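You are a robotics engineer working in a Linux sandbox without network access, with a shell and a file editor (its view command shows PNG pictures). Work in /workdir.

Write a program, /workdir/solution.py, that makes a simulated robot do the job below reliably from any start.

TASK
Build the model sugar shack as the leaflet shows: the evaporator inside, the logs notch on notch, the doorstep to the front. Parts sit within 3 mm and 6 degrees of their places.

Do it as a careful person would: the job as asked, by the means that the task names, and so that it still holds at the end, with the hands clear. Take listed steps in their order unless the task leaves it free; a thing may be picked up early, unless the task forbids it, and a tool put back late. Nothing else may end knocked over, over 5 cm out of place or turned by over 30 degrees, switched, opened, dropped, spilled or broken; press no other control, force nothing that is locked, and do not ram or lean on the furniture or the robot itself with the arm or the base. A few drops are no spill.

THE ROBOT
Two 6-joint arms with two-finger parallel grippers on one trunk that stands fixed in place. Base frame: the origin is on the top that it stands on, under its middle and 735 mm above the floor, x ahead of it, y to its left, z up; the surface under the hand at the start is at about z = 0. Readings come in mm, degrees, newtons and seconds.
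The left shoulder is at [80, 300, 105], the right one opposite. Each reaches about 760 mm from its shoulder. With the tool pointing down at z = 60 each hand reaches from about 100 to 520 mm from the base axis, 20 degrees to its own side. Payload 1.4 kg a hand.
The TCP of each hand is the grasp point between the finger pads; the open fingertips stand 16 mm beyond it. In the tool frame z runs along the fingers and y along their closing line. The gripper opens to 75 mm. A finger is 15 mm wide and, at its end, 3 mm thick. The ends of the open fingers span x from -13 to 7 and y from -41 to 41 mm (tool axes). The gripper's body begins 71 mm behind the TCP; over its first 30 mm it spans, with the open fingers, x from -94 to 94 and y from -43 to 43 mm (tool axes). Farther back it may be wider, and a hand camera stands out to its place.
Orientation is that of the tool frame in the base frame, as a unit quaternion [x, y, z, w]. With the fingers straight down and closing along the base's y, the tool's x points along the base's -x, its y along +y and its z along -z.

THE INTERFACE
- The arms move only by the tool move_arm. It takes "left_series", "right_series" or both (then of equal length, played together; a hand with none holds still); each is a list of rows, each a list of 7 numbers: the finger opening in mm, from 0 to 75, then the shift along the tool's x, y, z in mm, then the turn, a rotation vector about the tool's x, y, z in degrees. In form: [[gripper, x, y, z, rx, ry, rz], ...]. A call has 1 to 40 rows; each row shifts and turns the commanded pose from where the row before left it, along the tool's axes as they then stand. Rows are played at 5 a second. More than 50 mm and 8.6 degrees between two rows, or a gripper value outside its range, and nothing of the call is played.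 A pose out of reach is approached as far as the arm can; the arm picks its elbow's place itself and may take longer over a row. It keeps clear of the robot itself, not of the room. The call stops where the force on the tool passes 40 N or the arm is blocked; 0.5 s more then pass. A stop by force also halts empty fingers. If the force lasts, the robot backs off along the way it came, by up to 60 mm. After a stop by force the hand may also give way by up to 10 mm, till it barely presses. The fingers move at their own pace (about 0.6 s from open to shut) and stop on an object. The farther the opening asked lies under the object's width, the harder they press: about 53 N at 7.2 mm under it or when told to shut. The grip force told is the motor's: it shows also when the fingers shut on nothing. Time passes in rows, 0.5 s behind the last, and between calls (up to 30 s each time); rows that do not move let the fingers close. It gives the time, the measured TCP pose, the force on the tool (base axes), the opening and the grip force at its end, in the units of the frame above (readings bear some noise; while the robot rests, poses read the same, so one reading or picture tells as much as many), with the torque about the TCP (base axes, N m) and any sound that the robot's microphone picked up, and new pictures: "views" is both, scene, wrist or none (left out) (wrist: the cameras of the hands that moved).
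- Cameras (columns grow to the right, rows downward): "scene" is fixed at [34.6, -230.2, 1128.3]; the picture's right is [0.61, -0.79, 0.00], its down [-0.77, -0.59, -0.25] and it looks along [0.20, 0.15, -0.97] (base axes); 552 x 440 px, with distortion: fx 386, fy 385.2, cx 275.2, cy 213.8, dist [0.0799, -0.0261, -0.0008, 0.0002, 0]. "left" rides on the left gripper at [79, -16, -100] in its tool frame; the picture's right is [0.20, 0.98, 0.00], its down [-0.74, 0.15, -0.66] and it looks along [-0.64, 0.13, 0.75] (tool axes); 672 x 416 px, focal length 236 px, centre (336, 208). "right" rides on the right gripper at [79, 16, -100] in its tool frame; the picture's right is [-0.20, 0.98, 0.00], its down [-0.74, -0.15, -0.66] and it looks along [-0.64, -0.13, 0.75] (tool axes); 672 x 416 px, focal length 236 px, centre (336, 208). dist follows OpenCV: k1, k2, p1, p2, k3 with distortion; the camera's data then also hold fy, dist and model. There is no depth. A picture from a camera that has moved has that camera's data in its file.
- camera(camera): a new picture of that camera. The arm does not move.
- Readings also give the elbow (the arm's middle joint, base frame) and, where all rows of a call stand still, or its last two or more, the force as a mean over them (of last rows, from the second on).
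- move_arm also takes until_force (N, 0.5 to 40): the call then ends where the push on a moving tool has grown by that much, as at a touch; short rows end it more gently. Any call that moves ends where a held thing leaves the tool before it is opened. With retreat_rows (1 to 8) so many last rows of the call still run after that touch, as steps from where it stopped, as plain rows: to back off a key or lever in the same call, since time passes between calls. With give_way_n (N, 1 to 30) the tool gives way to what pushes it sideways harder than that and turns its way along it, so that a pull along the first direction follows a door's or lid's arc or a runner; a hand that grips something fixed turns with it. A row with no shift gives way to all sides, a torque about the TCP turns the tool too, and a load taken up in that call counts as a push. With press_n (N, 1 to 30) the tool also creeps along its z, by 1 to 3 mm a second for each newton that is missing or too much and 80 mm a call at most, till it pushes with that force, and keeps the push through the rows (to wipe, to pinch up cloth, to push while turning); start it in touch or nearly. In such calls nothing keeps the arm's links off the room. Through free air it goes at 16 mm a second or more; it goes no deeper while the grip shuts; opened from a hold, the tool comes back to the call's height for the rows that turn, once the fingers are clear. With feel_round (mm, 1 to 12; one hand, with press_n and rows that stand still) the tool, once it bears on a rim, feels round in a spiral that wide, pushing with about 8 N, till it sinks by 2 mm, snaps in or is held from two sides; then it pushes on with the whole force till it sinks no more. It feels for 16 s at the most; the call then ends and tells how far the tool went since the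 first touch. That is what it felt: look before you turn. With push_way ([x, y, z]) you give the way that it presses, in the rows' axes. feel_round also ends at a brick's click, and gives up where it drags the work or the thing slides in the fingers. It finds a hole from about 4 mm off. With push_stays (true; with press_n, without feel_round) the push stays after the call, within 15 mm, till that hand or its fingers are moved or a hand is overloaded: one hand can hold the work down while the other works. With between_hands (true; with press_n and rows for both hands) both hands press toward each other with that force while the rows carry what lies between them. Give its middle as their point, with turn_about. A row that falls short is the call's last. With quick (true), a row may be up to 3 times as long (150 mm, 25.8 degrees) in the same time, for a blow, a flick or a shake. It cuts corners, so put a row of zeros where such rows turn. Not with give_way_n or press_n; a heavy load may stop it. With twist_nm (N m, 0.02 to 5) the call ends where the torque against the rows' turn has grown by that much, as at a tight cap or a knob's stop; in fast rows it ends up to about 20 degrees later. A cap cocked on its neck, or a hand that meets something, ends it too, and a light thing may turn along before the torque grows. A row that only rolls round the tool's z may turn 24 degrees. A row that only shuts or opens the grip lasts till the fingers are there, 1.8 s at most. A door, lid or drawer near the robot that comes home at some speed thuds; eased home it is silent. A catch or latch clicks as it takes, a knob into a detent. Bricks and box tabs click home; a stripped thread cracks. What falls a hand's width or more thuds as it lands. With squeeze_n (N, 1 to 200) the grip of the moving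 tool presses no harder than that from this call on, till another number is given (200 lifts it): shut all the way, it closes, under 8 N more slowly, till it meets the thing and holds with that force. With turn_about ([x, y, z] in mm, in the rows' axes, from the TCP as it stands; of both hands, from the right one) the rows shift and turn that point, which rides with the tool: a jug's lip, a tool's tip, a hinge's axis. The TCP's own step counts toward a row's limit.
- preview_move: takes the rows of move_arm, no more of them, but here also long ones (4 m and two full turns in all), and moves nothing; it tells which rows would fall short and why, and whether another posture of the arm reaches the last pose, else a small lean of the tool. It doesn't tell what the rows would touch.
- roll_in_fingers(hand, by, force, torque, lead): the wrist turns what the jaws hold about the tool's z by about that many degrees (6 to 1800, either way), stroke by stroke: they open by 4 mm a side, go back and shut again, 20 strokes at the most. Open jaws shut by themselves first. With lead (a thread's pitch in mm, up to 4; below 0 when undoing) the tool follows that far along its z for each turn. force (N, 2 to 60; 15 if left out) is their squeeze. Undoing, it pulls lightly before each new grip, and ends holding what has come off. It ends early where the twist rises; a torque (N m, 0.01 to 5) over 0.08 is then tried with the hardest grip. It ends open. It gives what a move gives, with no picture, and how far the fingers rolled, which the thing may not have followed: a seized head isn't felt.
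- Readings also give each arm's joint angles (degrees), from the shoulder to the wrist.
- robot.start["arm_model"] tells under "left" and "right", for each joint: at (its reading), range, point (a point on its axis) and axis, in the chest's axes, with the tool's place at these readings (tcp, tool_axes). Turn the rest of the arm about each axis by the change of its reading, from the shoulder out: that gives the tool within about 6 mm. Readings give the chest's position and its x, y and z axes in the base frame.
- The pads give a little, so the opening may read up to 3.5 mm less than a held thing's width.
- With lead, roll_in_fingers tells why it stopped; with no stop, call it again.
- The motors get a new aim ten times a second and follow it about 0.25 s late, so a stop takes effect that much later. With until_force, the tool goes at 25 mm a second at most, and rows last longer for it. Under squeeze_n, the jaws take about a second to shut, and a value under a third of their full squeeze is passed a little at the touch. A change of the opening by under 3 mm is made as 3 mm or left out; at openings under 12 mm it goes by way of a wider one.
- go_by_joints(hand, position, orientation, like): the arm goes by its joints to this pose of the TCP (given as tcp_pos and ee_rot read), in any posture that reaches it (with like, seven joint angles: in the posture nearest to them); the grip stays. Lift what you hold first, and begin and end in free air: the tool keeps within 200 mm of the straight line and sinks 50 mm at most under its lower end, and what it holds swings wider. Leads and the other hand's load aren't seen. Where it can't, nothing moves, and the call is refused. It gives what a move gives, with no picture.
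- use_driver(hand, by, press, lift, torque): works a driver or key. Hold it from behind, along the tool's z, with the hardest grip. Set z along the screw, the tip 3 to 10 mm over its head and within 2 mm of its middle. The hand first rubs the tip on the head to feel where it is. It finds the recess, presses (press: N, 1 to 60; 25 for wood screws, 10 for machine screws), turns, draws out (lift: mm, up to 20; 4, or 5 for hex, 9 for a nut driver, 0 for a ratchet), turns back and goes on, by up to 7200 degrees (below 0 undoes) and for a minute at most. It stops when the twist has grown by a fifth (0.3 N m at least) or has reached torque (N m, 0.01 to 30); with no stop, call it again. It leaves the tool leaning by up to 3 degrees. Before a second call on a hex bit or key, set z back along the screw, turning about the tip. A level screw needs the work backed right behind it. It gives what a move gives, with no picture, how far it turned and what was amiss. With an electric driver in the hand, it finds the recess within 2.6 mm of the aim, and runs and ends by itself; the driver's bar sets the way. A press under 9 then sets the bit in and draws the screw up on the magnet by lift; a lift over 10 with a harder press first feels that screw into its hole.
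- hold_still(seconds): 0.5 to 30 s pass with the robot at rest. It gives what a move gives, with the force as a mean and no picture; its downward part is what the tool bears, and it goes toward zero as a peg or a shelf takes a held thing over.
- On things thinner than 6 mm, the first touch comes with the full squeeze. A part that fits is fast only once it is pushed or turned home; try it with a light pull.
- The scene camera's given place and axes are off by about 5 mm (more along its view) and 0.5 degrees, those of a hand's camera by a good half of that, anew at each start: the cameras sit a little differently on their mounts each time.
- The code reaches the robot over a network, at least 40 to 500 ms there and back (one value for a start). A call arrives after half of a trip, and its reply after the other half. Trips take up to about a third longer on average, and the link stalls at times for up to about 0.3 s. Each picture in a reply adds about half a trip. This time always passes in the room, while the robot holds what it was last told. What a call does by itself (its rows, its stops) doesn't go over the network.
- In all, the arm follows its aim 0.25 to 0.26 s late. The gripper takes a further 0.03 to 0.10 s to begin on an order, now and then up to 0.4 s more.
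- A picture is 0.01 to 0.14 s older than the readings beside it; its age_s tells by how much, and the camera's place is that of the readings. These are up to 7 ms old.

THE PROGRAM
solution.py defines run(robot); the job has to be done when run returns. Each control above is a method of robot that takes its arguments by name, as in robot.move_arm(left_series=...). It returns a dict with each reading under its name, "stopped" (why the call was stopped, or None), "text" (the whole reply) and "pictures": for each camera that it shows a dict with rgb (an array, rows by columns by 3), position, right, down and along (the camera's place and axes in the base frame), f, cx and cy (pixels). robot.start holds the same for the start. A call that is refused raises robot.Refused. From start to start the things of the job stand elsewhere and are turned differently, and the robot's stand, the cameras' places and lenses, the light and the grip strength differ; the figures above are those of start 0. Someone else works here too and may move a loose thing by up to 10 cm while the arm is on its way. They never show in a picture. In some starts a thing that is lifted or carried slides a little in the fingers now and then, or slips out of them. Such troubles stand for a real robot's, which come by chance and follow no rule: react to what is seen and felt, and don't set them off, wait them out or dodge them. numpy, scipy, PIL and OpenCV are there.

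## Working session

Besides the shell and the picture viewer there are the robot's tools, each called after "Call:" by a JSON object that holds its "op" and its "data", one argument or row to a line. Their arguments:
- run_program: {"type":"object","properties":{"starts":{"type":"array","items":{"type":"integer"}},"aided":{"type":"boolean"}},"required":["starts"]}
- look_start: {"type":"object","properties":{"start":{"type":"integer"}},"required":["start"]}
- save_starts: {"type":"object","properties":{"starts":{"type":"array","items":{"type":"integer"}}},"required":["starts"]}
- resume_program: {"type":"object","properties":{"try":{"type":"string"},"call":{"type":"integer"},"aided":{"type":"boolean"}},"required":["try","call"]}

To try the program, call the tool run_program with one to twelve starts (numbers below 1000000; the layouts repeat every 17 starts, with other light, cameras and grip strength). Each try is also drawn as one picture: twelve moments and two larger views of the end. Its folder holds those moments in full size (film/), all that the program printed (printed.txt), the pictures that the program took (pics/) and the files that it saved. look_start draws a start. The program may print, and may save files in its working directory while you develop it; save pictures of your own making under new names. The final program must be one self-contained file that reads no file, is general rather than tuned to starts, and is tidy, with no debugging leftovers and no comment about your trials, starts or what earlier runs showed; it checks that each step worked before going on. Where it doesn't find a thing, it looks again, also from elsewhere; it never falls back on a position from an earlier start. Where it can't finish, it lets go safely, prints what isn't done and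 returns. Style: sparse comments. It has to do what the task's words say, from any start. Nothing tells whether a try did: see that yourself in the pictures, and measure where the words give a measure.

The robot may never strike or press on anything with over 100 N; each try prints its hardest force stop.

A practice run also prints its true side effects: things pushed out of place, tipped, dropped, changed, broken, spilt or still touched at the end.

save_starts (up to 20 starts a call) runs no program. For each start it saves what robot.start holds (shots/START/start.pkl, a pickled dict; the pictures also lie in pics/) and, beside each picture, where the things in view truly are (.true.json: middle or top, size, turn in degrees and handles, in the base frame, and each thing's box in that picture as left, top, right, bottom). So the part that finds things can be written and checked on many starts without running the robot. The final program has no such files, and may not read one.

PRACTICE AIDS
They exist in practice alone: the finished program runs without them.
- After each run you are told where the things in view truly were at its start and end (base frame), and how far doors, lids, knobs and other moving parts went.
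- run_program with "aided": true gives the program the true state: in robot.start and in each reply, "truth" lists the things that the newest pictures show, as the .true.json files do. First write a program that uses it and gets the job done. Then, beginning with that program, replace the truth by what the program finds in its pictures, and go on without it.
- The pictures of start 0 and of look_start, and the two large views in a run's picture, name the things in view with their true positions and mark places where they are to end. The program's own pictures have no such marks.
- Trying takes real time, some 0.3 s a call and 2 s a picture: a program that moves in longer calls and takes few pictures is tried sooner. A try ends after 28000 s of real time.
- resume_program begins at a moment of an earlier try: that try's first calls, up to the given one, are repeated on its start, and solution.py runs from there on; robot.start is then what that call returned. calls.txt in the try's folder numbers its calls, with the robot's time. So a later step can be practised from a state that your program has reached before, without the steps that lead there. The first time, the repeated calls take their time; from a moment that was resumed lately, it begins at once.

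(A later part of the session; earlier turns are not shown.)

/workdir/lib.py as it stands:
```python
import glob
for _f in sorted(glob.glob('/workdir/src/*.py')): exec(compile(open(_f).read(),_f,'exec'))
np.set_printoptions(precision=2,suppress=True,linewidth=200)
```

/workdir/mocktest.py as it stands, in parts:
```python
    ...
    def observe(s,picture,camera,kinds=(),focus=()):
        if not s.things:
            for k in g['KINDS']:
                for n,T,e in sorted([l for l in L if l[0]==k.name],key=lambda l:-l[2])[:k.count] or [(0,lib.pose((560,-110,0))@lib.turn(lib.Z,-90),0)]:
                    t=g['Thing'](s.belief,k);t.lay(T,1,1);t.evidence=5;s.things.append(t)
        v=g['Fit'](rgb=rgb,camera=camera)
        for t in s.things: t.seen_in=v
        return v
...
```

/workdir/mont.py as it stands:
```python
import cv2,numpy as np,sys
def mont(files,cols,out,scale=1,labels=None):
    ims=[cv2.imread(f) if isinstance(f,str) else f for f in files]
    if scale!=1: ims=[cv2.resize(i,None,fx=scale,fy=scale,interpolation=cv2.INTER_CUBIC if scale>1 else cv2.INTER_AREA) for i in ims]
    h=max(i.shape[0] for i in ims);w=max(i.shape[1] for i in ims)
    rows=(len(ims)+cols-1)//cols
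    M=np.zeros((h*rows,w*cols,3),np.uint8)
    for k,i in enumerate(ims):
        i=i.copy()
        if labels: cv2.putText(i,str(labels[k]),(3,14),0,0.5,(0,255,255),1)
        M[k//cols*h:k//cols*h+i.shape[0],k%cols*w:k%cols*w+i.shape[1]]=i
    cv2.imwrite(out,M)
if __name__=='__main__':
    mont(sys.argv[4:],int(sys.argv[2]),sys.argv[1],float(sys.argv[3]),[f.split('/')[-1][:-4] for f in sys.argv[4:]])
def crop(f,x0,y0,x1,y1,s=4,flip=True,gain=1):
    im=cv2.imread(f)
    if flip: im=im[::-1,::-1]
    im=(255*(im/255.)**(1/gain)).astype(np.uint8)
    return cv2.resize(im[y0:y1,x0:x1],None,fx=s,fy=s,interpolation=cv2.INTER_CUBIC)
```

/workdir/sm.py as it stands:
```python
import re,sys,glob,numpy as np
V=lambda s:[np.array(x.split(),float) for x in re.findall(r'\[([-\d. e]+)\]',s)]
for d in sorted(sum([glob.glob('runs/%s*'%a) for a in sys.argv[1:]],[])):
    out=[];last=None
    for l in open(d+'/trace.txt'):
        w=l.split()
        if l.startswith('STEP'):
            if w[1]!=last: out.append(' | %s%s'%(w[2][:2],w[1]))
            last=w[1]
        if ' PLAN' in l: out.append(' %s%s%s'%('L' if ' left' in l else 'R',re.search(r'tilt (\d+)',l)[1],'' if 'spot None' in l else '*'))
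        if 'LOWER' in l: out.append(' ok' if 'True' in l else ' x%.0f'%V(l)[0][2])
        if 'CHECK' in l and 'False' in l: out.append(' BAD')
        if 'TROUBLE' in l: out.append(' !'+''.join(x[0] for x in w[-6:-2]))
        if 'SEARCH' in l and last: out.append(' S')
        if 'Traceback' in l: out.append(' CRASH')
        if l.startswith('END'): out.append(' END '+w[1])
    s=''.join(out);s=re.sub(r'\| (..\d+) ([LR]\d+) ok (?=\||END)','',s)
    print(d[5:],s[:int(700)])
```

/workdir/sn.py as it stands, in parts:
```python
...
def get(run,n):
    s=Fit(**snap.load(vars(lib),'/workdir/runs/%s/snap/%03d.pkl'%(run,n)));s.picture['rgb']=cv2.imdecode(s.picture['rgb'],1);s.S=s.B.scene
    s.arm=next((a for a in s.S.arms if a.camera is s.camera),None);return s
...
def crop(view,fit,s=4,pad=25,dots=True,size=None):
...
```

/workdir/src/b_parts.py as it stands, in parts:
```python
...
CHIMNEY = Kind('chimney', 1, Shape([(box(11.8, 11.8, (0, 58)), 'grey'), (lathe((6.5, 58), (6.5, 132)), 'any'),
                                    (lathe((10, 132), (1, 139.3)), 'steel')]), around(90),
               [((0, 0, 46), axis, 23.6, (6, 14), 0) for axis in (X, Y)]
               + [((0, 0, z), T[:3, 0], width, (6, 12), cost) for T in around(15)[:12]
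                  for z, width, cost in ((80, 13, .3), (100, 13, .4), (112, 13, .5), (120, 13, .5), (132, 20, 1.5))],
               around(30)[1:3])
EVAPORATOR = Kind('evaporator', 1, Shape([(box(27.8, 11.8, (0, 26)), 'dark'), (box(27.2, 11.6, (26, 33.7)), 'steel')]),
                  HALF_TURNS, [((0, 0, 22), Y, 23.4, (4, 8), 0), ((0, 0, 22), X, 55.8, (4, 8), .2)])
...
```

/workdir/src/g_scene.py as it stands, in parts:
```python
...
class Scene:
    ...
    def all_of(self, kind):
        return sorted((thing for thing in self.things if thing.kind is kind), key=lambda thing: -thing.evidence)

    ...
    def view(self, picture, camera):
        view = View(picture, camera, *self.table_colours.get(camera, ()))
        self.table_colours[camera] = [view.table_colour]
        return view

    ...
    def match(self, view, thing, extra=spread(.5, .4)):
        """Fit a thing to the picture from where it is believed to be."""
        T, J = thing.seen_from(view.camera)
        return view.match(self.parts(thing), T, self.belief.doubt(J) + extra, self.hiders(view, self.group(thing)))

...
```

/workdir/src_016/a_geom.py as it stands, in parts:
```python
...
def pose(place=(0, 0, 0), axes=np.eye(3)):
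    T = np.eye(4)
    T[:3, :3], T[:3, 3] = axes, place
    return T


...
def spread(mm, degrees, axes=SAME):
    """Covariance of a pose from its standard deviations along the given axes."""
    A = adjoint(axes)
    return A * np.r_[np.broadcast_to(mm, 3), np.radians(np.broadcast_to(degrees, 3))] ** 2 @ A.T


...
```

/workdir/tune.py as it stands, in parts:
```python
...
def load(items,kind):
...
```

```bash
cd /workdir; python3 sm.py 022; grep -h TRUTHFORMAT runs/022_start0/trace.txt; grep -E "REFUSED|TEXT" runs/022_*/trace.txt | cut -c1-220 | head -20; grep END runs/022_*/trace.txt
```

```text
022_start0  | ga14 R30 x2 ok | ch19 R20* ok L20 !fmtc S L20 !fmtc S L20 !fmtc S L20 !fmtc S L20* ok L20 !fmtc S L20 !fmtc S L20 !fmtc S L20 !fmtc END t1367
022_start1  | lo13 L0 !nwiw S L20 ok | ga14 R22* ok L20 x2 x2 ok | ga15 R10* ok L10 ok | cu17 R0* ok L30 ok | ba18 L30 ok BAD BAD BAD L31 x3 x3 ok | ch19 R30 !aiih !aiih ok R40 ok END t1348
022_start10  | lo12 L10 !nwiw S L0 !nwiw S L20 x3 x4 x3 x3 x3 x3 !giip x4 x3 x3 x3 x2 x3 !giip ok R10 !nlap S !ltip !ltip !ltip !ltip !ltip END t959
022_start12  | ga14 R20 !nwiw S R20 ok | ga15 R20* ok L10 ok | ro16 R31 x6 x4 x4 x9 x8 x8 !giip x6 x8 x7 x6 x9 x8 !giip ok R0* ok L30 x5 x5 x5 x5 x5 x6 !giip x6 x6 x6 x5 x6 x6 !giip ok L0* ok L20 x6 x6 x6 x6 x6 x6 !giip x6 x6 x7 x6 x6 x6 !giip ok L50 x6 x6 x5 x6 x5 x6 !giip x6 x5 x6 x5 x5 x5 !giip ok END t1808
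022_start13  | sh2 L0* ok R0 ok | sh6 L0* ok R0 ok | sh10 L0* ok R10 ok | ga14 R10 x3 ok | ga15 R8* ok R10 ok END t1275
022_start15  | do0 R0* ok R20 ok | ev1 R10 !nwiw S R20 ok | lo8 L10 ok BAD BAD BAD L9 ok | lo9 L10 ok BAD BAD BAD L9 ok BAD BAD BAD L18 ok | lo12 L10 !mtll S L10 !nwiw S L10 !nwiw S L10 !nwiw S L10 ok BAD BAD BAD R19 ok | lo13 L20 !nwiw S L20 !nwiw S L10 !nwiw S L10 ok | ga14 R20 x6 x6 x6 x6 x7 x7 !giip x7 x7 x6 x8 x8 x8 !giip ok L20 x6 x6 x6 x7 x6 x6 !giip x6 x6 x6 x5 x5 x6 !giip ok L10 x8 x8 x8 x8 x7 x7 !giip x7 x7 x7 x8 x7 x7 !giip ok R30 x6 x6 x5 x6 x6 x6 !giip x6 x5 x5 x5 x5 x5 !giip ok L30 x7 x6 x6 x6 x6 x6 !giip x7 x6 x6 x6 x6 x5 !giip ok END t2034
022_start16  | lo5 L0 !nwiw S L0 ok | lo8 L0 !nwiw S L0 ok | lo9 L0 !nwiw S L0 ok | lo12 L0 !nwiw S L0 !nwiw S L0 !nwiw S L0 ok | lo13 L0 !nwiw S L0* !nwiw S L0* !nwiw S L0* !nwiw S L0* !nwiw S L0* !nwiw S L0* !nwiw S L0* !nwiw S L30* !nwiw S L30* ok END t1483
022_start2  | ga14 R0* ok L10 ok | cu17 L10 !aiih !aiih ok L30 ok | ch19 R10* ok L20 ok END t1271
022_start3  | ev1 L10 ok BAD BAD BAD L5 ok BAD BAD BAD L6 x5 x7 x7 ok BAD BAD BAD L5 ok BAD BAD BAD L6 x6 x5 x8 x8 x9 x9 !giip x9 x9 x9 x9 x9 ok BAD BAD BAD L8 !nwiw S !itbf S !etip S !itbf END t1992
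022_start5  | lo9 L10 ok BAD BAD BAD L9 ok | ga15 !gtip !gtip !gtip !gtip !gtip !gtip !gtip !gtip !gtip !gtip END t1157
022_start7  | ga15 R40* ok L10 ok | ro16 R10* ok L20 ok END t1070
022_start9  | sh11 L10* ok R10 ok END t1357
TRUTHFORMAT [{'name': 'model base', 'centre': [340.0, 75.0, 15.0], 'size': [224.0, 148.0, 31.0], 'yaw': -1.0, 'tilt': 0, 'foot_top_z': [0.0, 31.0]}, {'name': 'short log', 'centre': [295.0, 372.0, 9.0], 'size': [110.0, 18.0, 18.0], 'yaw': -8.0, 'tilt': 0, 'foot_top_z': [0.0, 18.0]}, {'name': 'short log', 'centre
runs/022_start0/trace.txt:END t1367 calls 1099 pics 133 cpu 135
runs/022_start1/trace.txt:END t1348 calls 1152 pics 143 cpu 135
runs/022_start10/trace.txt:END t959 calls 772 pics 100 cpu 275
runs/022_start12/trace.txt:END t1808 calls 1689 pics 175 cpu 179
runs/022_start13/trace.txt:END t1275 calls 1037 pics 131 cpu 124
runs/022_start15/trace.txt:END t2034 calls 1921 pics 224 cpu 210
runs/022_start16/trace.txt:END t1483 calls 753 pics 122 cpu 1565
runs/022_start2/trace.txt:END t1271 calls 958 pics 122 cpu 108
runs/022_start3/trace.txt:END t1992 calls 1140 pics 263 cpu 272
runs/022_start5/trace.txt:END t1157 calls 795 pics 131 cpu 540
runs/022_start7/trace.txt:END t1070 calls 945 pics 122 cpu 103
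runs/022_start9/trace.txt:END t1357 calls 909 pics 117 cpu 120
```

View /workdir/runs/022_start7/film.png

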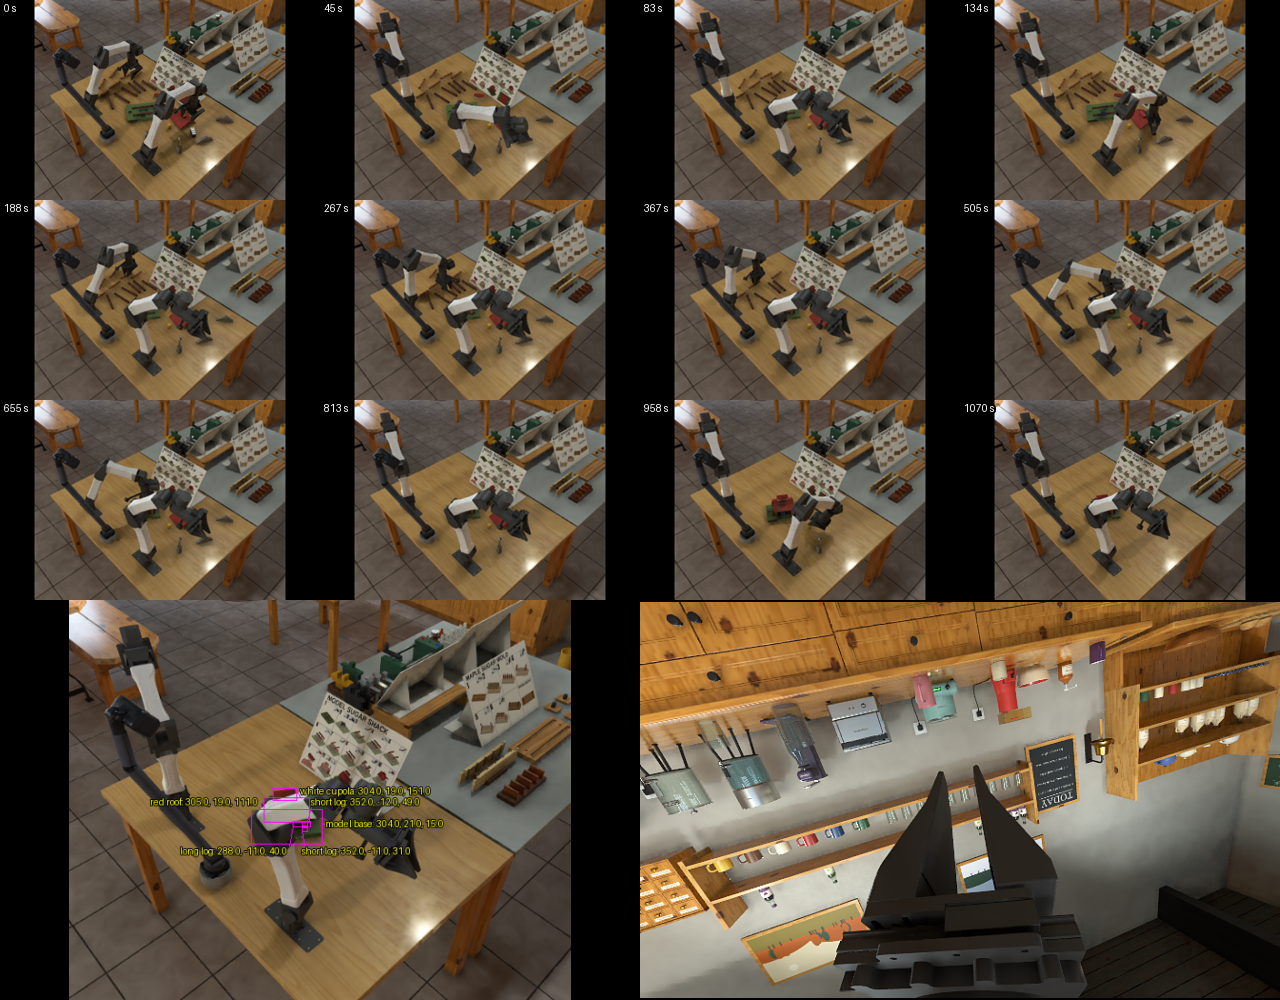

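```bash
cd /workdir && awk '/STEP 19/{f=1} f' runs/022_start0/trace.txt | grep -v nudge | head -40 | cut -c1-230; cat sn.py
```

```text
STEP 19 chimney t1010 call 845
 PLAN chimney right cost 0.3 at [ 258. -349.    0.] grasp [ 0. -1. 48.] w 23.6 23.6 tilt 20 spot [154. -96.   0.] cpu 4.7
  travel right t1027 4 to [ 253. -375.  119.] q [ 43.  -2. 114.  79. 106. -53.] err [-0.12  0.08  0.27]
  grip 43.6 -> 43.8 0.1
  look #111 right call 850 shift [-0.53 -0.11 -0.24  0.08  0.05 -0.03] chi0.97 + [] - [] ? []
  grip 13.600000000000001 -> 23.0 49.9
       held fit m0.83 n169 px0.00 tool-axes shift [ 0.01 -0.19  0.17  0.28 -0.2   0.15] belief shift [-0.01 -0.21  0.18  0.28 -0.18  0.13]
       held fit m0.83 n169 px0.00 tool-axes shift [ 0.   -0.21  0.18  0.29 -0.2   0.15] belief shift [-0.01 -0.21  0.18  0.28 -0.18  0.13]
       held fit m0.83 n169 px0.00 tool-axes shift [ 0.01 -0.23  0.17  0.3  -0.2   0.17] belief shift [-0.01 -0.21  0.18  0.28 -0.18  0.13]
  look #112 right call 864 shift [ 0.4  -0.03  2.   -0.23 -0.43 -0.03] chi0.83 + [] - [] ? []
 PUT call 864
  travel right t1048 1 to [156. -95.  69.] q [-50.  13. 109.  73. 102. -33.] err [ 0.52  0.58 -0.3 ]
       held fit m0.83 n171 px0.20 tool-axes shift [ 0.33  0.23 -0.02 -0.06  0.07 -0.09] belief shift [0. 0. 0. 0. 0. 0.]
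       held fit m0.82 n171 px0.23 tool-axes shift [ 0.38  0.08 -0.    0.01  0.1  -0.07] belief shift [0. 0. 0. 0. 0. 0.]
       held fit m0.84 n171 px0.32 tool-axes shift [ 0.47  0.44  0.   -0.18  0.12 -0.01] belief shift [0. 0. 0. 0. 0. 0.]
  look #113 right call 867 shift [ 0.02 -0.2   1.    0.07  0.14 -0.07] bas0.86 + [] - [] ? []
       base shift rel tool [-0.03  0.36 -0.79 -0.07 -0.14  0.07]
  LOWER True err [ 0.26 -0.18  1.19  0.2   0.02 -0.21] aim [0. 0.]
  grip 41.6 -> 42.0 0.1
  look #114 right call 883 shift [-0.5  -0.21 -1.06 -0.03 -0.05  0.14] bas0.92 chi0.90 + [] - [] ? []
       base shift rel tool [ 0.85 -0.79  1.    0.03  0.04 -0.13]
STEP 19 chimney t1063 call 883
 PLAN chimney left cost 1.0 at [155. -95.   0.] grasp [  1.   0. 116.] w 13 13.0 tilt 20 spot None cpu 0.3
  travel right t1071 1 to [ 167. -603.  431.] q [ 70. -12.  61.  63.  90.  -0.] err [-0.1   1.94  2.27]
  grip 33.0 -> 33.2 0.0
  travel left t1080 3 to [154. -94. 169.] q [76. 22. 67. 70. 90.  2.] err [-0.29  0.33  0.16]
  look #115 left call 889 shift [ 0.05  1.17  0.68  0.16 -0.24  0.08] bas0.88 chi0.98 + [] - [] ? []
       base shift rel tool [-0.7  -1.59 -1.9  -0.15  0.24 -0.07]
  grip 3 -> 16.2 53.2
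  grip 33.0 -> 33.2 0.1
 TROUBLE the fingers missed the chimney call 904
 SEARCH ['chimney']
  travel left t1099 1 to [159. -88. 221.] q [58. 16. 75. 65. 53. 39.] err [-0.19 -0.08  0.35]
  grip 75 -> 75.0 0.1
  look #116 left call 908 shift [-0.33 -0.55  0.12 -0.07  0.23 -0.14] bas0.96 chi0.97 + [] - [] ? []
       base shift rel tool [ 0.8   1.28  0.78  0.07 -0.23  0.14]
 searched; missing [] t1101 [('lea', 547, 141), ('lon', 340, 109), ('lon', 339, 41), ('bas', 336, 75), ('lon', 340, 108), ('sho', 394, 74), ('sho', 286, 74), ('sho', 394, 74), ('sho', 394, 73), ('eva', 338, 75), ('gab', 285, 75), 
STEP 19 chimney t1101 call 908
 PLAN chimney left cost 1.8 at [155. -95.   0.] grasp [  1.   0. 124.] w 13 13.0 tilt 20 spot None cpu 2.1
  grip 33.0 -> 33.5 0.0
import os;os.environ.setdefault('OMP_NUM_THREADS','1');os.environ.setdefault('OPENBLAS_NUM_THREADS','1')
import lib,snap
from lib import *
from mont import mont
from replay import draw,yaw
def get(run,n):
    s=Fit(**snap.load(vars(lib),'/workdir/runs/%s/snap/%03d.pkl'%(run,n)));s.picture['rgb']=cv2.imdecode(s.picture['rgb'],1);s.S=s.B.scene
    s.arm=next((a for a in s.S.arms if a.camera is s.camera),None);return s
def tw(T): v=pose_twist(T);return np.r_[v[:3],np.degrees(v[3:])]
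def werr(A,T): return np.r_[A[:3,3]-T[:3,3],np.degrees(Rotation.from_matrix(A[:3,:3]@T[:3,:3].T).as_rotvec())]
def crop(view,fit,s=4,pad=25,dots=True,size=None):
    P=fit.edges['pixels'];lo=np.maximum(P.min(0)-pad,0).astype(int);hi=np.minimum(P.max(0)+pad,(view.width,view.height)).astype(int)
    if size: s=size/(hi-lo).max()
    im=cv2.resize(view.rgb[lo[1]:hi[1],lo[0]:hi[0],::-1].astype(np.uint8),None,fx=s,fy=s,interpolation=cv2.INTER_CUBIC)
    if dots:
        for p,m in zip(P,fit.matched): cv2.circle(im,tuple(np.int32(((p-lo+.5)*s-.5)*16)),20,(255,255,0) if m else (255,0,255),-1,cv2.LINE_AA,4)
    im=im[::-1,::-1]
    if size: im=np.pad(im,((0,size+2-im.shape[0]),(0,size+2-im.shape[1]),(0,0)))
    return im.copy()
```

```bash
cd /workdir && grep -h -B14 "missed the chimney" runs/022_start0/trace.txt | grep "grip 3 " ; for s in 1 2 7 9 13; do awk '/STEP 19/{f=1} f' runs/022_start$s/trace.txt | grep -E "PLAN|grip" | cut -c1-120; done; python3 - <<'E'
from sn import *
ims=[]
for run,n in (('022_start0',112),('022_start0',115),('022_start0',111)):
    s=get(run,n);v=s.S.view(s.picture,s.camera);t=s.S.all_of(CHIMNEY)[0];f=s.S.match(v,t);ims.append(crop(v,f,size=600))
cv2.imwrite('view/a.png',np.hstack(ims))
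E
```

```text
  grip 3 -> 16.2 53.2
  grip 3 -> 17.2 52.9
  grip 3 -> 17.5 53.2
  grip 3 -> 17.5 53.4
  grip 3 -> 16.2 53.1
  grip 3 -> 16.2 53.1
  grip 3 -> 17.2 53.3
  grip 3 -> 17.5 52.2
 PLAN chimney right cost 1.7 at [ 465. -209.    0.] grasp [ 2.  1. 83.] w 13 13.0 tilt 30 spot None cpu 0.4
  grip 33.0 -> 32.9 0.1
  grip 3 -> 11.8 46.3
  grip 31 -> 30.7 0.1
 PLAN chimney right cost 2.2 at [ 374. -198.    0.] grasp [ 2.  1. 83.] w 13 13.0 tilt 40 spot None cpu 1.0
  grip 33.0 -> 33.7 0.1
  grip 3 -> 11.8 47.5
  grip 24 -> 23.7 0.1
 PLAN chimney right cost 0.6 at [ 449. -319.   -0.] grasp [  1.   0. 104.] w 13 13.0 tilt 10 spot [138. -32.   0.] cpu 9
  grip 33.0 -> 32.8 0.1
  grip 3 -> 14.4 57.2
  grip 31 -> 30.4 0.0
 PLAN chimney left cost 0.6 at [139. -32.   0.] grasp [-3.  0. 55.] w 23.6 23.6 tilt 20 spot None cpu 0.7
  grip 43.6 -> 44.0 0.0
  grip 13.600000000000001 -> 23.2 52.9
  grip 34.6 -> 34.0 0.1
 PLAN chimney right cost 1.4 at [ 240. -386.    0.] grasp [-2.  2. 89.] w 13 13.0 tilt 20 spot None cpu 2.1
  grip 33.0 -> 32.7 0.2
  grip 3 -> 11.8 47.5
  grip 19 -> 18.6 0.1
 PLAN chimney right cost 0.6 at [ 394. -405.   -0.] grasp [ 0. -3. 55.] w 23.6 23.6 tilt 20 spot None cpu 0.5
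  grip 43.6 -> 43.4 0.1
  grip 13.600000000000001 -> 23.0 54.0
  grip 34.6 -> 35.0 0.1
 PLAN chimney right cost 0.6 at [ 420. -502.    0.] grasp [ 0. -3. 55.] w 23.6 23.6 tilt 20 spot None cpu 0.3
  grip 43.6 -> 43.0 0.2
  grip 13.600000000000001 -> 23.0 51.8
  grip 34.6 -> 35.1 0.1
```

View /workdir/view/a.png

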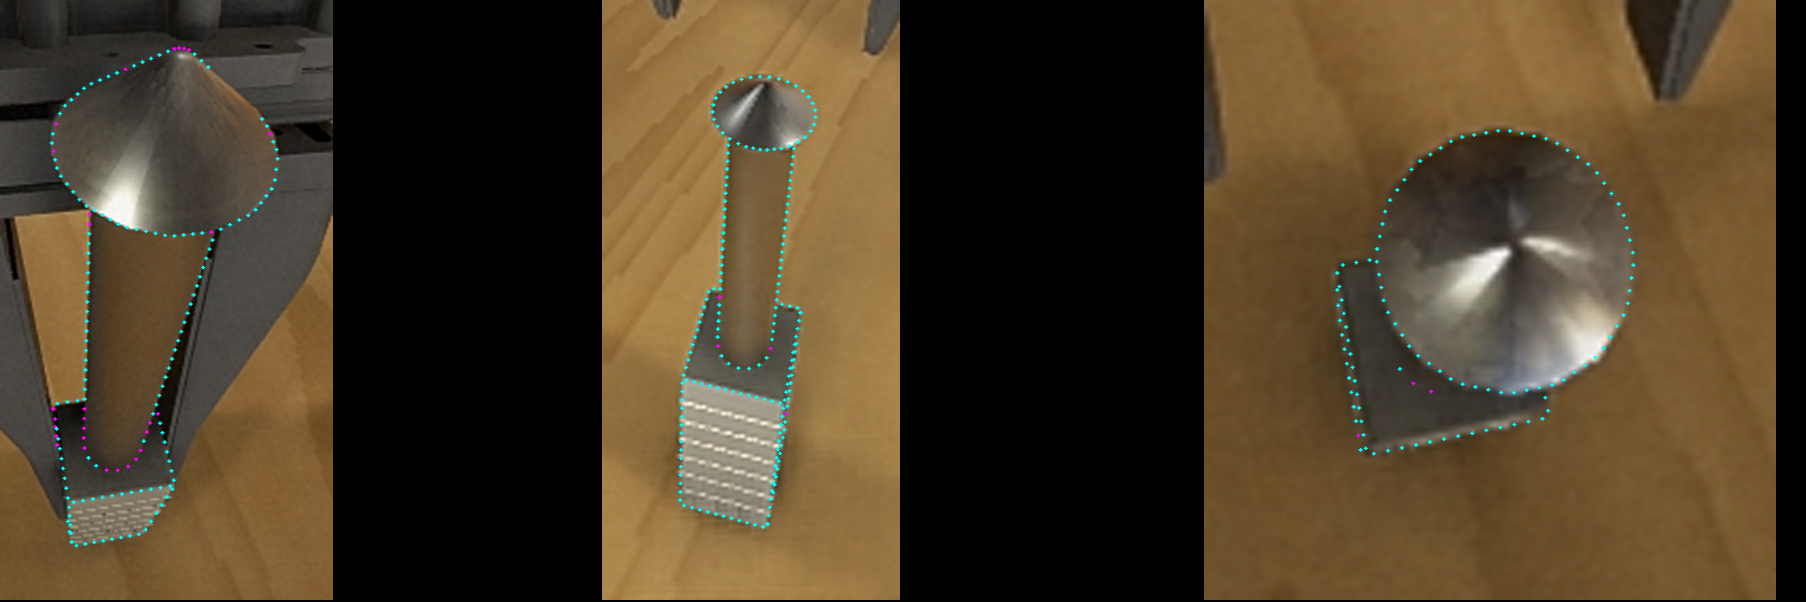

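```bash
cd /workdir && awk '/STEP 1 /{f=1} f' runs/022_start3/trace.txt | grep -v nudge | head -60 | cut -c1-200
```

```text
STEP 1 evaporator t141 call 84
 PLAN evaporator left cost 0.1 at [ 254. -148.    0.] grasp [ 1.  0. 30.] w 23.4 23.4 tilt 10 spot None cpu 0.0
  travel right t148 1 to [ 160. -601.  432.] q [ 70. -12.  62.  62.  90.  -0.] err [0.16 2.34 0.4 ]
  grip 43.4 -> 43.0 0.1
  travel left t160 3 to [ 255. -146.   58.] q [ 67.  53.  40.  74.  81. -31.] err [ 1.    0.47 -0.9 ]
  look #16 left call 90 shift [-2.53  2.72  0.3   0.    0.08 -0.03] roo0.92 bar0.95 gab0.97 gab0.98 eva0.94 + [] - [] ? []
  grip 13.399999999999999 -> 22.9 57.7
       held fit m0.84 n190 px0.00 tool-axes shift [-0.29 -0.05  0.2   0.11  0.25 -0.09] belief shift [-0.18 -0.05  0.04  0.08  0.14 -0.06]
       held fit m0.86 n190 px0.00 tool-axes shift [-0.41 -0.02  0.62  0.14  0.46 -0.03] belief shift [-0.18 -0.05  0.04  0.08  0.14 -0.06]
       held fit m0.84 n192 px0.00 tool-axes shift [-0.46  0.    0.74  0.22  0.47 -0.09] belief shift [-0.18 -0.05  0.04  0.08  0.14 -0.06]
  look #17 left call 102 shift [ 0.2  -0.46  1.   -0.15 -0.03 -0.03] roo0.92 bar1.00 gab0.96 gab0.96 eva0.84 + [] - [] ? []
 PUT call 102
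  travel left t180 5 to [356.  78.  65.] q [35. 21. 91. 54. 91. 27.] err [ 0.03 -0.11 -1.57]
       held fit m0.91 n192 px0.23 tool-axes shift [ 0.03  0.12  0.09  0.11  0.26 -0.09] belief shift [0. 0. 0. 0. 0. 0.]
       held fit m0.92 n192 px0.28 tool-axes shift [ 0.32  0.09  0.11  0.05  0.72 -0.06] belief shift [0. 0. 0. 0. 0. 0.]
       held fit m0.90 n196 px0.75 tool-axes shift [-0.44  0.22  0.81  0.41 -0.74 -0.12] belief shift [0. 0. 0. 0. 0. 0.]
  look #18 left call 105 shift [ 0.9  -1.13  0.47 -0.03  0.11  0.08] lea0.91 bas0.90 roo0.93 lon0.96 lon0.90 lon0.95 lon0.93 + [] - [] ? []
       base shift rel tool [-0.85  1.66 -0.51 -0.02 -0.06 -0.03]
       held fit m0.92 n195 px0.29 tool-axes shift [ 0.09 -0.02 -0.13  0.43  0.11 -0.19] belief shift [0. 0. 0. 0. 0. 0.]
       held fit m0.91 n193 px1.00 tool-axes shift [-0.1  -0.03 -0.    0.33 -1.28 -0.05] belief shift [0. 0. 0. 0. 0. 0.]
       held fit m0.89 n196 px1.03 tool-axes shift [-0.21 -0.05  0.16  0.62 -1.35 -0.1 ] belief shift [0. 0. 0. 0. 0. 0.]
  look #19 left call 111 shift [ 0.4   0.81  0.01  0.08 -0.01  0.23] lea0.92 bas0.89 roo0.92 lon0.95 lon0.94 lon0.95 lon0.96 + [] - [] ? []
       base shift rel tool [-0.81 -0.81 -0.03 -0.12  0.05 -0.18]
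  LOWER True err [-0.16 -0.66 -0.46 -0.   -0.06 -0.07] aim [0. 0.]
  grip 34.4 -> 33.9 0.0
  look #20 left call 130 shift [-0.35  0.08 -0.51  0.    0.05 -0.01] lea0.86 bas0.92 roo0.95 lon0.91 lon0.94 lon0.92 lon0.93 + [] - [] ? []
       base shift rel tool [ 0.45 -0.06  0.51 -0.03 -0.03  0.  ]
  CHECK False m0.81 s0.355 n170 share 0.9 [-0.51  0.42 -0.14  0.36 -0.26  0.7 ]
  CHECK False m0.88 s0.420 n155 share 0.9 [ 2.67  1.89 -3.05  2.43  5.53  0.55]
  CHECK False m0.84 s0.399 n151 share 1.0 [-2.41  0.73  1.73  2.47  8.35  2.44]
  SEATS 0:-0.4,-0.7,-0.2 1:2.5,1.9,-2.9
  TRUTH base [363.0, 77.0] -7.0 
STEP 1 evaporator t207 call 130
 PLAN evaporator left cost 0.4 at [359.  81.  12.] grasp [ 2.  0. 34.] w 23.4 23.4 tilt 5 spot None cpu 0.1
  travel left t210 1 to [360.  78.  74.] q [35. 28. 81. 65. 90. 27.] err [-0.74  0.63 -1.3 ]
  look #21 left call 133 shift [ 0.2  -0.2   0.39  0.12  0.01 -0.13] lea0.83 bas0.90 roo0.94 lon0.90 lon0.90 lon0.94 lon0.97 sho0.89 sho0.87 eva0.89 + [] - [] ? []
       base shift rel tool [-0.4   0.05 -0.4  -0.14  0.    0.13]
  grip 13.399999999999999 -> 23.1 57.8
       held fit m0.73 n198 px0.00 tool-axes shift [ 0.73 -0.46 -2.    0.75  0.42  0.14] belief shift [ 2.15 -0.33 -3.38  0.7  -4.11  0.21]
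       held fit m0.85 n199 px0.00 tool-axes shift [ 4.24 -0.74 -5.54  0.45  2.41 -0.05] belief shift [ 2.15 -0.33 -3.38  0.7  -4.11  0.21]
       held fit m0.90 n209 px0.00 tool-axes shift [ 2.45 -0.6  -3.84  1.04 -4.21  0.37] belief shift [ 2.15 -0.33 -3.38  0.7  -4.11  0.21]
  look #22 left call 144 shift [-0.3  -0.04 -0.77 -0.12  0.04  0.01] lea0.87 bas0.90 roo0.94 lon0.92 lon0.92 lon0.99 lon0.94 sho0.93 sho0.97 eva0.90 + [] - [] ? []
       base shift rel tool [ 0.35  0.17  0.77  0.11 -0.02 -0.02]
 PUT call 144
  travel left t226 1 to [359.  79.  66.] q [34. 26. 85. 60. 89. 26.] err [-0.36 -0.16 -1.11]
       held fit m0.87 n201 px0.31 tool-axes shift [ 0.14 -0.31 -0.21  0.59 -0.65  0.06] belief shift [0. 0. 0. 0. 0. 0.]
       held fit m0.90 n200 px0.81 tool-axes shift [ 0.01 -0.28 -0.28  0.45 -1.57  0.1 ] belief shift [0. 0. 0. 0. 0. 0.]
       held fit m0.87 n201 px0.82 tool-axes shift [-0.08 -0.37 -0.18  0.81 -1.63  0.17] belief shift [0. 0. 0. 0. 0. 0.]
  look #23 left call 147 shift [ 0.14  0.32  0.07  0.06 -0.11 -0.06] lea0.92 bas0.87 roo0.95 lon0.96 lon0.90 lon0.93 lon0.94 + [] - [] ? []
       base shift rel tool [-0.29 -0.24 -0.05 -0.06  0.12  0.06]
       held fit m0.83 n199 px0.21 tool-axes shift [ 0.15 -0.32 -0.2   0.53 -0.42  0.11] belief shift [0. 0. 0. 0. 0. 0.]
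       held fit m0.88 n198 px0.83 tool-axes shift [ 0.03 -0.28 -0.23  0.39 -1.49  0.03] belief shift [0. 0. 0. 0. 0. 0.]
       held fit m0.79 n197 px4.94 tool-axes shift [ 3.24 -0.64 -3.72  0.59  7.26 -0.24] belief shift [0. 0. 0. 0. 0. 0.]
  look #24 left call 150 shift [-0.12  0.14  0.42 -0.03 -0.04  0.01] lea0.87 bas0.91 roo0.95 lon0.94 lon0.91 lon0.93 lon0.93 + [] - [] ? []
       base shift rel tool [-0.05 -0.05 -0.41  0.02  0.05 -0.  ]
  LOWER True err [ 0.08  0.3   0.56  0.03 -0.06 -0.  ] aim [0. 0.]
  grip 34.4 -> 34.1 0.0
  look #25 left call 172 shift [-0.08 -0.13 -0.35 -0.01  0.11  0.03] lea0.87 bas0.86 roo0.99 lon0.90 lon0.87 lon0.95 lon0.93 sho0.90 sho0.84 + [] - [] ? []
       base shift rel tool [ 0.18  0.1   0.35 -0.   -0.11 -0.03]
  CHECK False m0.85 s0.331 n178 share 1.0 [-0.33  0.74 -0.36  0.06  0.13  0.34]
```

```bash
cd /workdir && python3 - <<'E'
from sn import *
ims=[]
for run,n in (('022_start3',20),('022_start3',25)):
    s=get(run,n);v=s.S.observe(s.picture,s.camera);t=s.S.all_of(EVAPORATOR)[0];row=[]
    for ex in (spread(.3,.3),spread(3, 4, pose(t.kind.middle))):
        f=s.S.match(v,t,ex);row.append(crop(v,f,size=420,pad=12));print(f.match,f.score)
    row.append(crop(v,f,size=420,dots=False,pad=12));ims.append(np.hstack(row))
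cv2.imwrite('view/a.png',np.vstack(ims))
E
```

```text
0.8081521954591409 0.355329711532016
0.8790520363697703 0.4200075238891312
0.8496563170575243 0.3308549361540094
0.8723247263175886 0.3808338427379813
```

View /workdir/view/a.png

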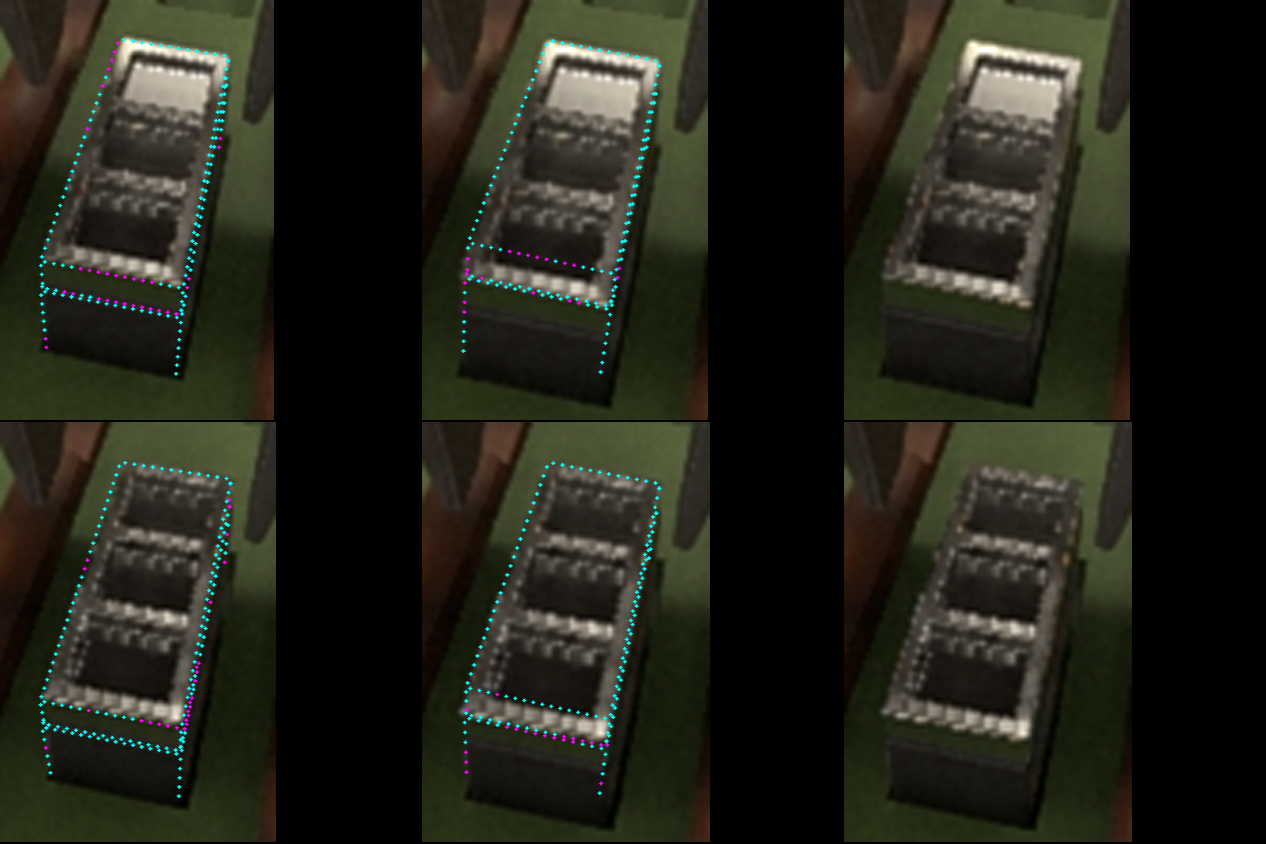

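```bash
cd /workdir && awk '/STEP 5 /{f=1} f' runs/022_start16/trace.txt | grep -v -E "nudge|held fit|base shift" | head -24 | cut -c1-220; echo ....; awk '/STEP 12 /{f=1} /STEP 13 /{f=0} f' runs/022_start16/trace.txt | grep -v -E "nudge|base shift|searched" | tail -32 | cut -c1-220
```

```text
STEP 5 long log t374 call 246
 PLAN long log left cost 1.0 at [198. 301.   9.] grasp [-22.   0.  12.] w 18 18.0 tilt 0 spot None cpu 1.4
  travel left t382 1 to [194. 322.  43.] q [-27. -28. 145.  63.  89.  75.] err [ 0.53 -0.75  0.19]
  grip 38.0 -> 37.6 0.0
  look #38 left call 250 shift [-1.87 -0.48 -0.33 -0.15  0.27  0.07] lon0.93 lon0.87 + ['long log'] - [] ? ['long log']
 TROUBLE the long log is not where it was call 250
 SEARCH ['long log']
  travel left t390 1 to [296. 181. 264.] q [-5. -6. 95. 82. 42. 38.] err [-0.18  0.31 -1.21]
  grip 75 -> 74.5 0.0
  look #39 left call 254 shift [ 0.43 -0.46  0.48 -0.08 -0.06 -0.03] lea0.88 bas0.89 roo0.84 cup0.93 lon0.98 sho0.87 lon0.84 lon0.82 + [] - [] ? ['long log']
  travel left t397 1 to [263. 136. 310.] q [  8. -13.  88.  80.  47.  39.] err [-0.38  0.55  1.05]
  look #40 left call 257 shift [-0.36 -0.21  0.87 -0.02 -0.27  0.26] lea1.00 bas0.92 roo0.93 cup1.00 chi0.92 lon0.96 + [] - [] ? ['long log']
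  travel left t404 1 to [262. 329. 242.] q [-36. -26. 105.  79.  64.  48.] err [-0.74 -1.05  0.18]
  look #41 left call 260 shift [-1.32 -0.38  0.67 -0.01 -0.22 -0.  ] lea0.99 lon1.00 lon0.99 lon0.99 lon0.90 lon0.81 sho0.96 sho0.98 sho0.99 sho0.89 + [] - ['long log'] ? []
 searched; missing [] t404 [('lea', 557, 70), ('lon', 422, 303), ('lon', 360, 285), ('lon', 497, 256), ('sho', 292, 46), ('sho', 472, 478), ('sho', 554, 539), ('gab', 333, -416), ('roo', 455, -36), ('chi', 378, -264), ('
STEP 5 long log t404 call 260
 PLAN long log left cost 1.0 at [497. 256.   9.] grasp [22.  0. 12.] w 18 18.0 tilt 0 spot None cpu 1.3
  grip 38.0 -> 37.6 0.2
  travel left t417 1 to [497. 234.  44.] q [ 14.  43.  64.  72.  88. -79.] err [0.17 0.38 0.76]
  look #42 left call 264 shift [ 0.94 -0.13 -1.24 -0.05  0.14  0.04] lea0.96 bas0.81 bar0.86 lon0.95 lon0.96 lon0.87 + [] - [] ? []
  grip 8 -> 16.6 47.6
  look #43 left call 274 shift [ 0.47  0.22  1.03  0.07 -0.29 -0.14] lea1.00 bas0.84 bar0.92 lon0.98 lon0.98 lon0.94 + [] - [] ? []
 PUT call 274
  travel left t434 3 to [250.  24. 105.] q [50. 23. 82. 75. 87. 30.] err [-0.48  0.11  0.06]
....
 SEARCH ['long log']
  travel left t858 3 to [214.  29. 235.] q [  77.   -7.   94.   80.  110. -111.] err [-0.08  1.08  0.64]
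  grip 75 -> 75.0 0.0
  look #86 left call 579 shift [ 0.12  0.5   0.37  0.01 -0.1   0.04] bas0.85 roo1.00 gab0.89 gab0.92 chi0.94 lon0.81 lon0.86 + [] - [] ? []
STEP 12 long log t860 call 579
 PLAN long log left cost 1.1 at [229. 241.   9.] grasp [-32.   0.  12.] w 18 18.0 tilt 0 spot None cpu 0.8
  grip 38.0 -> 37.9 0.0
  travel left t876 1 to [217. 270.  44.] q [ -5. -27. 144.  63.  89. 106.] err [-0.28 -0.53  0.85]
  look #87 left call 584 shift [-0.86 -0.16 -0.65 -0.11 -0.01 -0.15] bas0.97 lon0.82 lon0.82 + [] - [] ? []
  grip 8 -> 16.6 44.3
       held fit m0.81 n161 px0.00 tool-axes shift [-0.32  0.19  0.69 -0.19 -0.64 -0.04] belief shift [-0.24  0.12  0.5  -0.17 -0.43 -0.04]
       held fit m0.84 n159 px0.00 tool-axes shift [ 0.22  0.3   1.44 -0.12 -1.86  0.16] belief shift [-0.24  0.12  0.5  -0.17 -0.43 -0.04]
       held fit m0.82 n161 px0.00 tool-axes shift [-0.44  0.33  1.64 -0.12 -1.59  0.13] belief shift [-0.24  0.12  0.5  -0.17 -0.43 -0.04]
  look #88 left call 595 shift [ 0.69 -0.06  0.77 -0.03 -0.21 -0.18] bas1.00 lon0.89 lon0.81 + [] - [] ? []
 PUT call 595
  travel left t896 5 to [282.  84. 110.] q [40. 18. 88. 75. 88. 20.] err [ 0.19  0.34 -1.1 ]
       held fit m0.85 n159 px0.37 tool-axes shift [-0.09 -0.16  0.04 -0.   -0.21  0.04] belief shift [0. 0. 0. 0. 0. 0.]
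       held fit m0.83 n160 px0.38 tool-axes shift [-0.32 -0.04  0.58  0.03 -0.56  0.06] belief shift [0. 0. 0. 0. 0. 0.]
       held fit m0.84 n157 px0.74 tool-axes shift [ 1.31 -0.12  0.27  0.12 -1.4   0.27] belief shift [0. 0. 0. 0. 0. 0.]
  look #89 left call 598 shift [ 0.96 -0.11  1.39  0.16 -0.36  0.27] bas0.83 roo0.92 cup0.92 chi0.95 sho0.95 + [] - [] ? []
       held fit m0.84 n160 px0.30 tool-axes shift [-0.14 -0.08  0.23 -0.05 -0.29  0.03] belief shift [0. 0. 0. 0. 0. 0.]
       held fit m0.87 n162 px0.38 tool-axes shift [-0.72  0.09  1.12 -0.   -0.74  0.1 ] belief shift [0. 0. 0. 0. 0. 0.]
       held fit m0.86 n159 px0.40 tool-axes shift [-1.66  0.2   1.67 -0.04 -0.51  0.07] belief shift [0. 0. 0. 0. 0. 0.]
  look #90 left call 601 shift [-1.55 -0.58 -1.06  0.18  0.13 -0.2 ] bas0.80 roo0.92 cup0.86 chi0.98 sho0.94 + [] - [] ? []
  LOWER True err [-0.08  0.04  2.19 -0.02 -0.07  0.02] aim [-0.06  0.03]
  grip 36 -> 35.7 0.1
  look #91 left call 616 shift [-0.16 -1.01 -0.43 -0.12 -0.01 -0.12] bas0.79 roo0.95 cup0.98 chi0.95 sho0.93 + [] - [] ? []
  CHECK True m0.76 s0.275 n187 share 0.7 [ 1.22  0.31  0.48 -0.01 -0.46  0.1 ]
  CHECK True m0.76 s0.289 n182 share 0.6 [-1.18  0.1   1.97  0.25 -1.52 -0.07]
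  CHECK True m0.81 s0.301 n185 share 0.6 [  1.63   0.37   1.09 -13.98   0.21   0.17]
  SEATS 9:0.2,-0.0,-0.1 10:-0.0,-0.6,-0.5 11:-0.7,0.8,-0.2 12:1.2,0.3,0.4
  TRUTH base [240.0, 65.0] -19.0 2:0,0,0 3:0,1,0 4:0,0,0 5:0,1,0 6:0,1,0 7:0,1,0 8:-1,1,0 9:0,1,0 10:-1,0,0 11:-1,1,0 12:-2,0,4/t90
```

```bash
cd /workdir && cat > tr.py <<'E'
import pickle,sys,numpy as np
def log(run):
    f=open('/workdir/runs/%s/log.pkl'%run,'rb');L=[]
    while True:
        try: L.append(pickle.load(f))
        except EOFError: return L
def moves(run):
    "changes of things lying on the table"
    seen={}
    for i,(n,kw,o) in enumerate(log(run)):
        for t in o.get('truth') or []:
            c=np.array(t['centre']);key=(t['name'],*np.round(c).astype(int).tolist(),round(t['yaw']),t['tilt'])
            if key not in seen:
                near=[k for k in seen if k[0]==key[0] and np.abs(np.subtract(k[1:4],key[1:4])).max()<=1 and k[5]==key[5]]
                if not near and t['foot_top_z'][0]<2 and i: print(i,'t%.0f'%o['time_s'],key)
            seen[key]=i
if __name__=='__main__':
    for r in sys.argv[1:]:
        print(r,[(t['name'],t['centre'],t['tilt']) for t in log(r)[0][2]['truth'] if t['tilt']]);moves(r)
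E
python3 tr.py 022_start16 022_start15 022_start10; python3 mont.py view/a.png 2 0.8 runs/022_start16/ov/0{38,41,87,88}.jpg
```

```text
022_start16 []
178 t286 ('white cupola', 488, -223, 15, -163, 0)
247 t381 ('long log', 158, 290, 9, -77, 82)
247 t381 ('long log', 232, 243, 9, -67, 98)
270 t424 ('long log', 496, 255, 10, -92, 0)
442 t663 ('long log', 423, 302, 9, -89, 1)
590 t884 ('long log', 233, 243, 9, -67, 96)
742 t1464 ('long log', 228, -119, 9, 34, 83)
746 t1469 ('long log', 228, -119, 9, 34, 82)
022_start15 []
21 t42 ('white cupola', 376, -424, 15, -95, 0)
324 t409 ('long log', 320, 200, 9, -73, 102)
368 t458 ('short log', 481, 494, 10, 41, 0)
648 t732 ('short log', 490, 366, 10, -3, 1)
682 t769 ('long log', 321, 200, 9, -73, 111)
683 t770 ('long log', 324, 201, 9, -73, 127)
684 t771 ('long log', 289, 254, 9, -93, 67)
684 t771 ('long log', 332, 203, 9, -73, 180)
689 t775 ('long log', 299, 254, 9, -81, 90)
689 t775 ('long log', 351, 205, 9, -81, 75)
690 t776 ('long log', 270, 249, 9, -82, 85)
690 t776 ('long log', 352, 205, 9, -81, 67)
691 t777 ('long log', 270, 249, 9, -82, 87)
692 t778 ('long log', 272, 250, 9, -82, 77)
756 t899 ('long log', 352, 205, 9, -81, 63)
757 t900 ('long log', 350, 206, 12, -81, 63)
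1110 t1290 ('gable', 330, 164, 25, 122, 0)
1300 t1467 ('gable', 451, 170, 25, 22, 1)
1302 t1468 ('gable', 453, 170, 25, 22, 0)
1508 t1647 ('gable', 270, 22, 25, 25, 0)
1534 t1681 ('gable', 269, 20, 26, 24, 1)
1721 t1842 ('gable', 259, 142, 25, -64, 1)
1725 t1845 ('gable', 259, 141, 24, -64, 0)
1908 t2017 ('gable', 323, 175, 25, -59, 1)
1912 t2020 ('gable', 324, 174, 24, -59, 0)
022_start10 []
79 t154 ('white cupola', 518, -19, 15, -86, 0)
352 t473 ('short log', 462, 424, 10, -5, 0)
466 t602 ('short log', 475, 470, 9, 3, 2)
533 t676 ('long log', 444, 214, 9, -132, 90)
557 t718 ('long log', 444, 214, 9, -132, 89)
751 t888 ('long log', 221, -109, 11, -166, 90)
755 t892 ('long log', 222, -109, 9, -166, 90)
```

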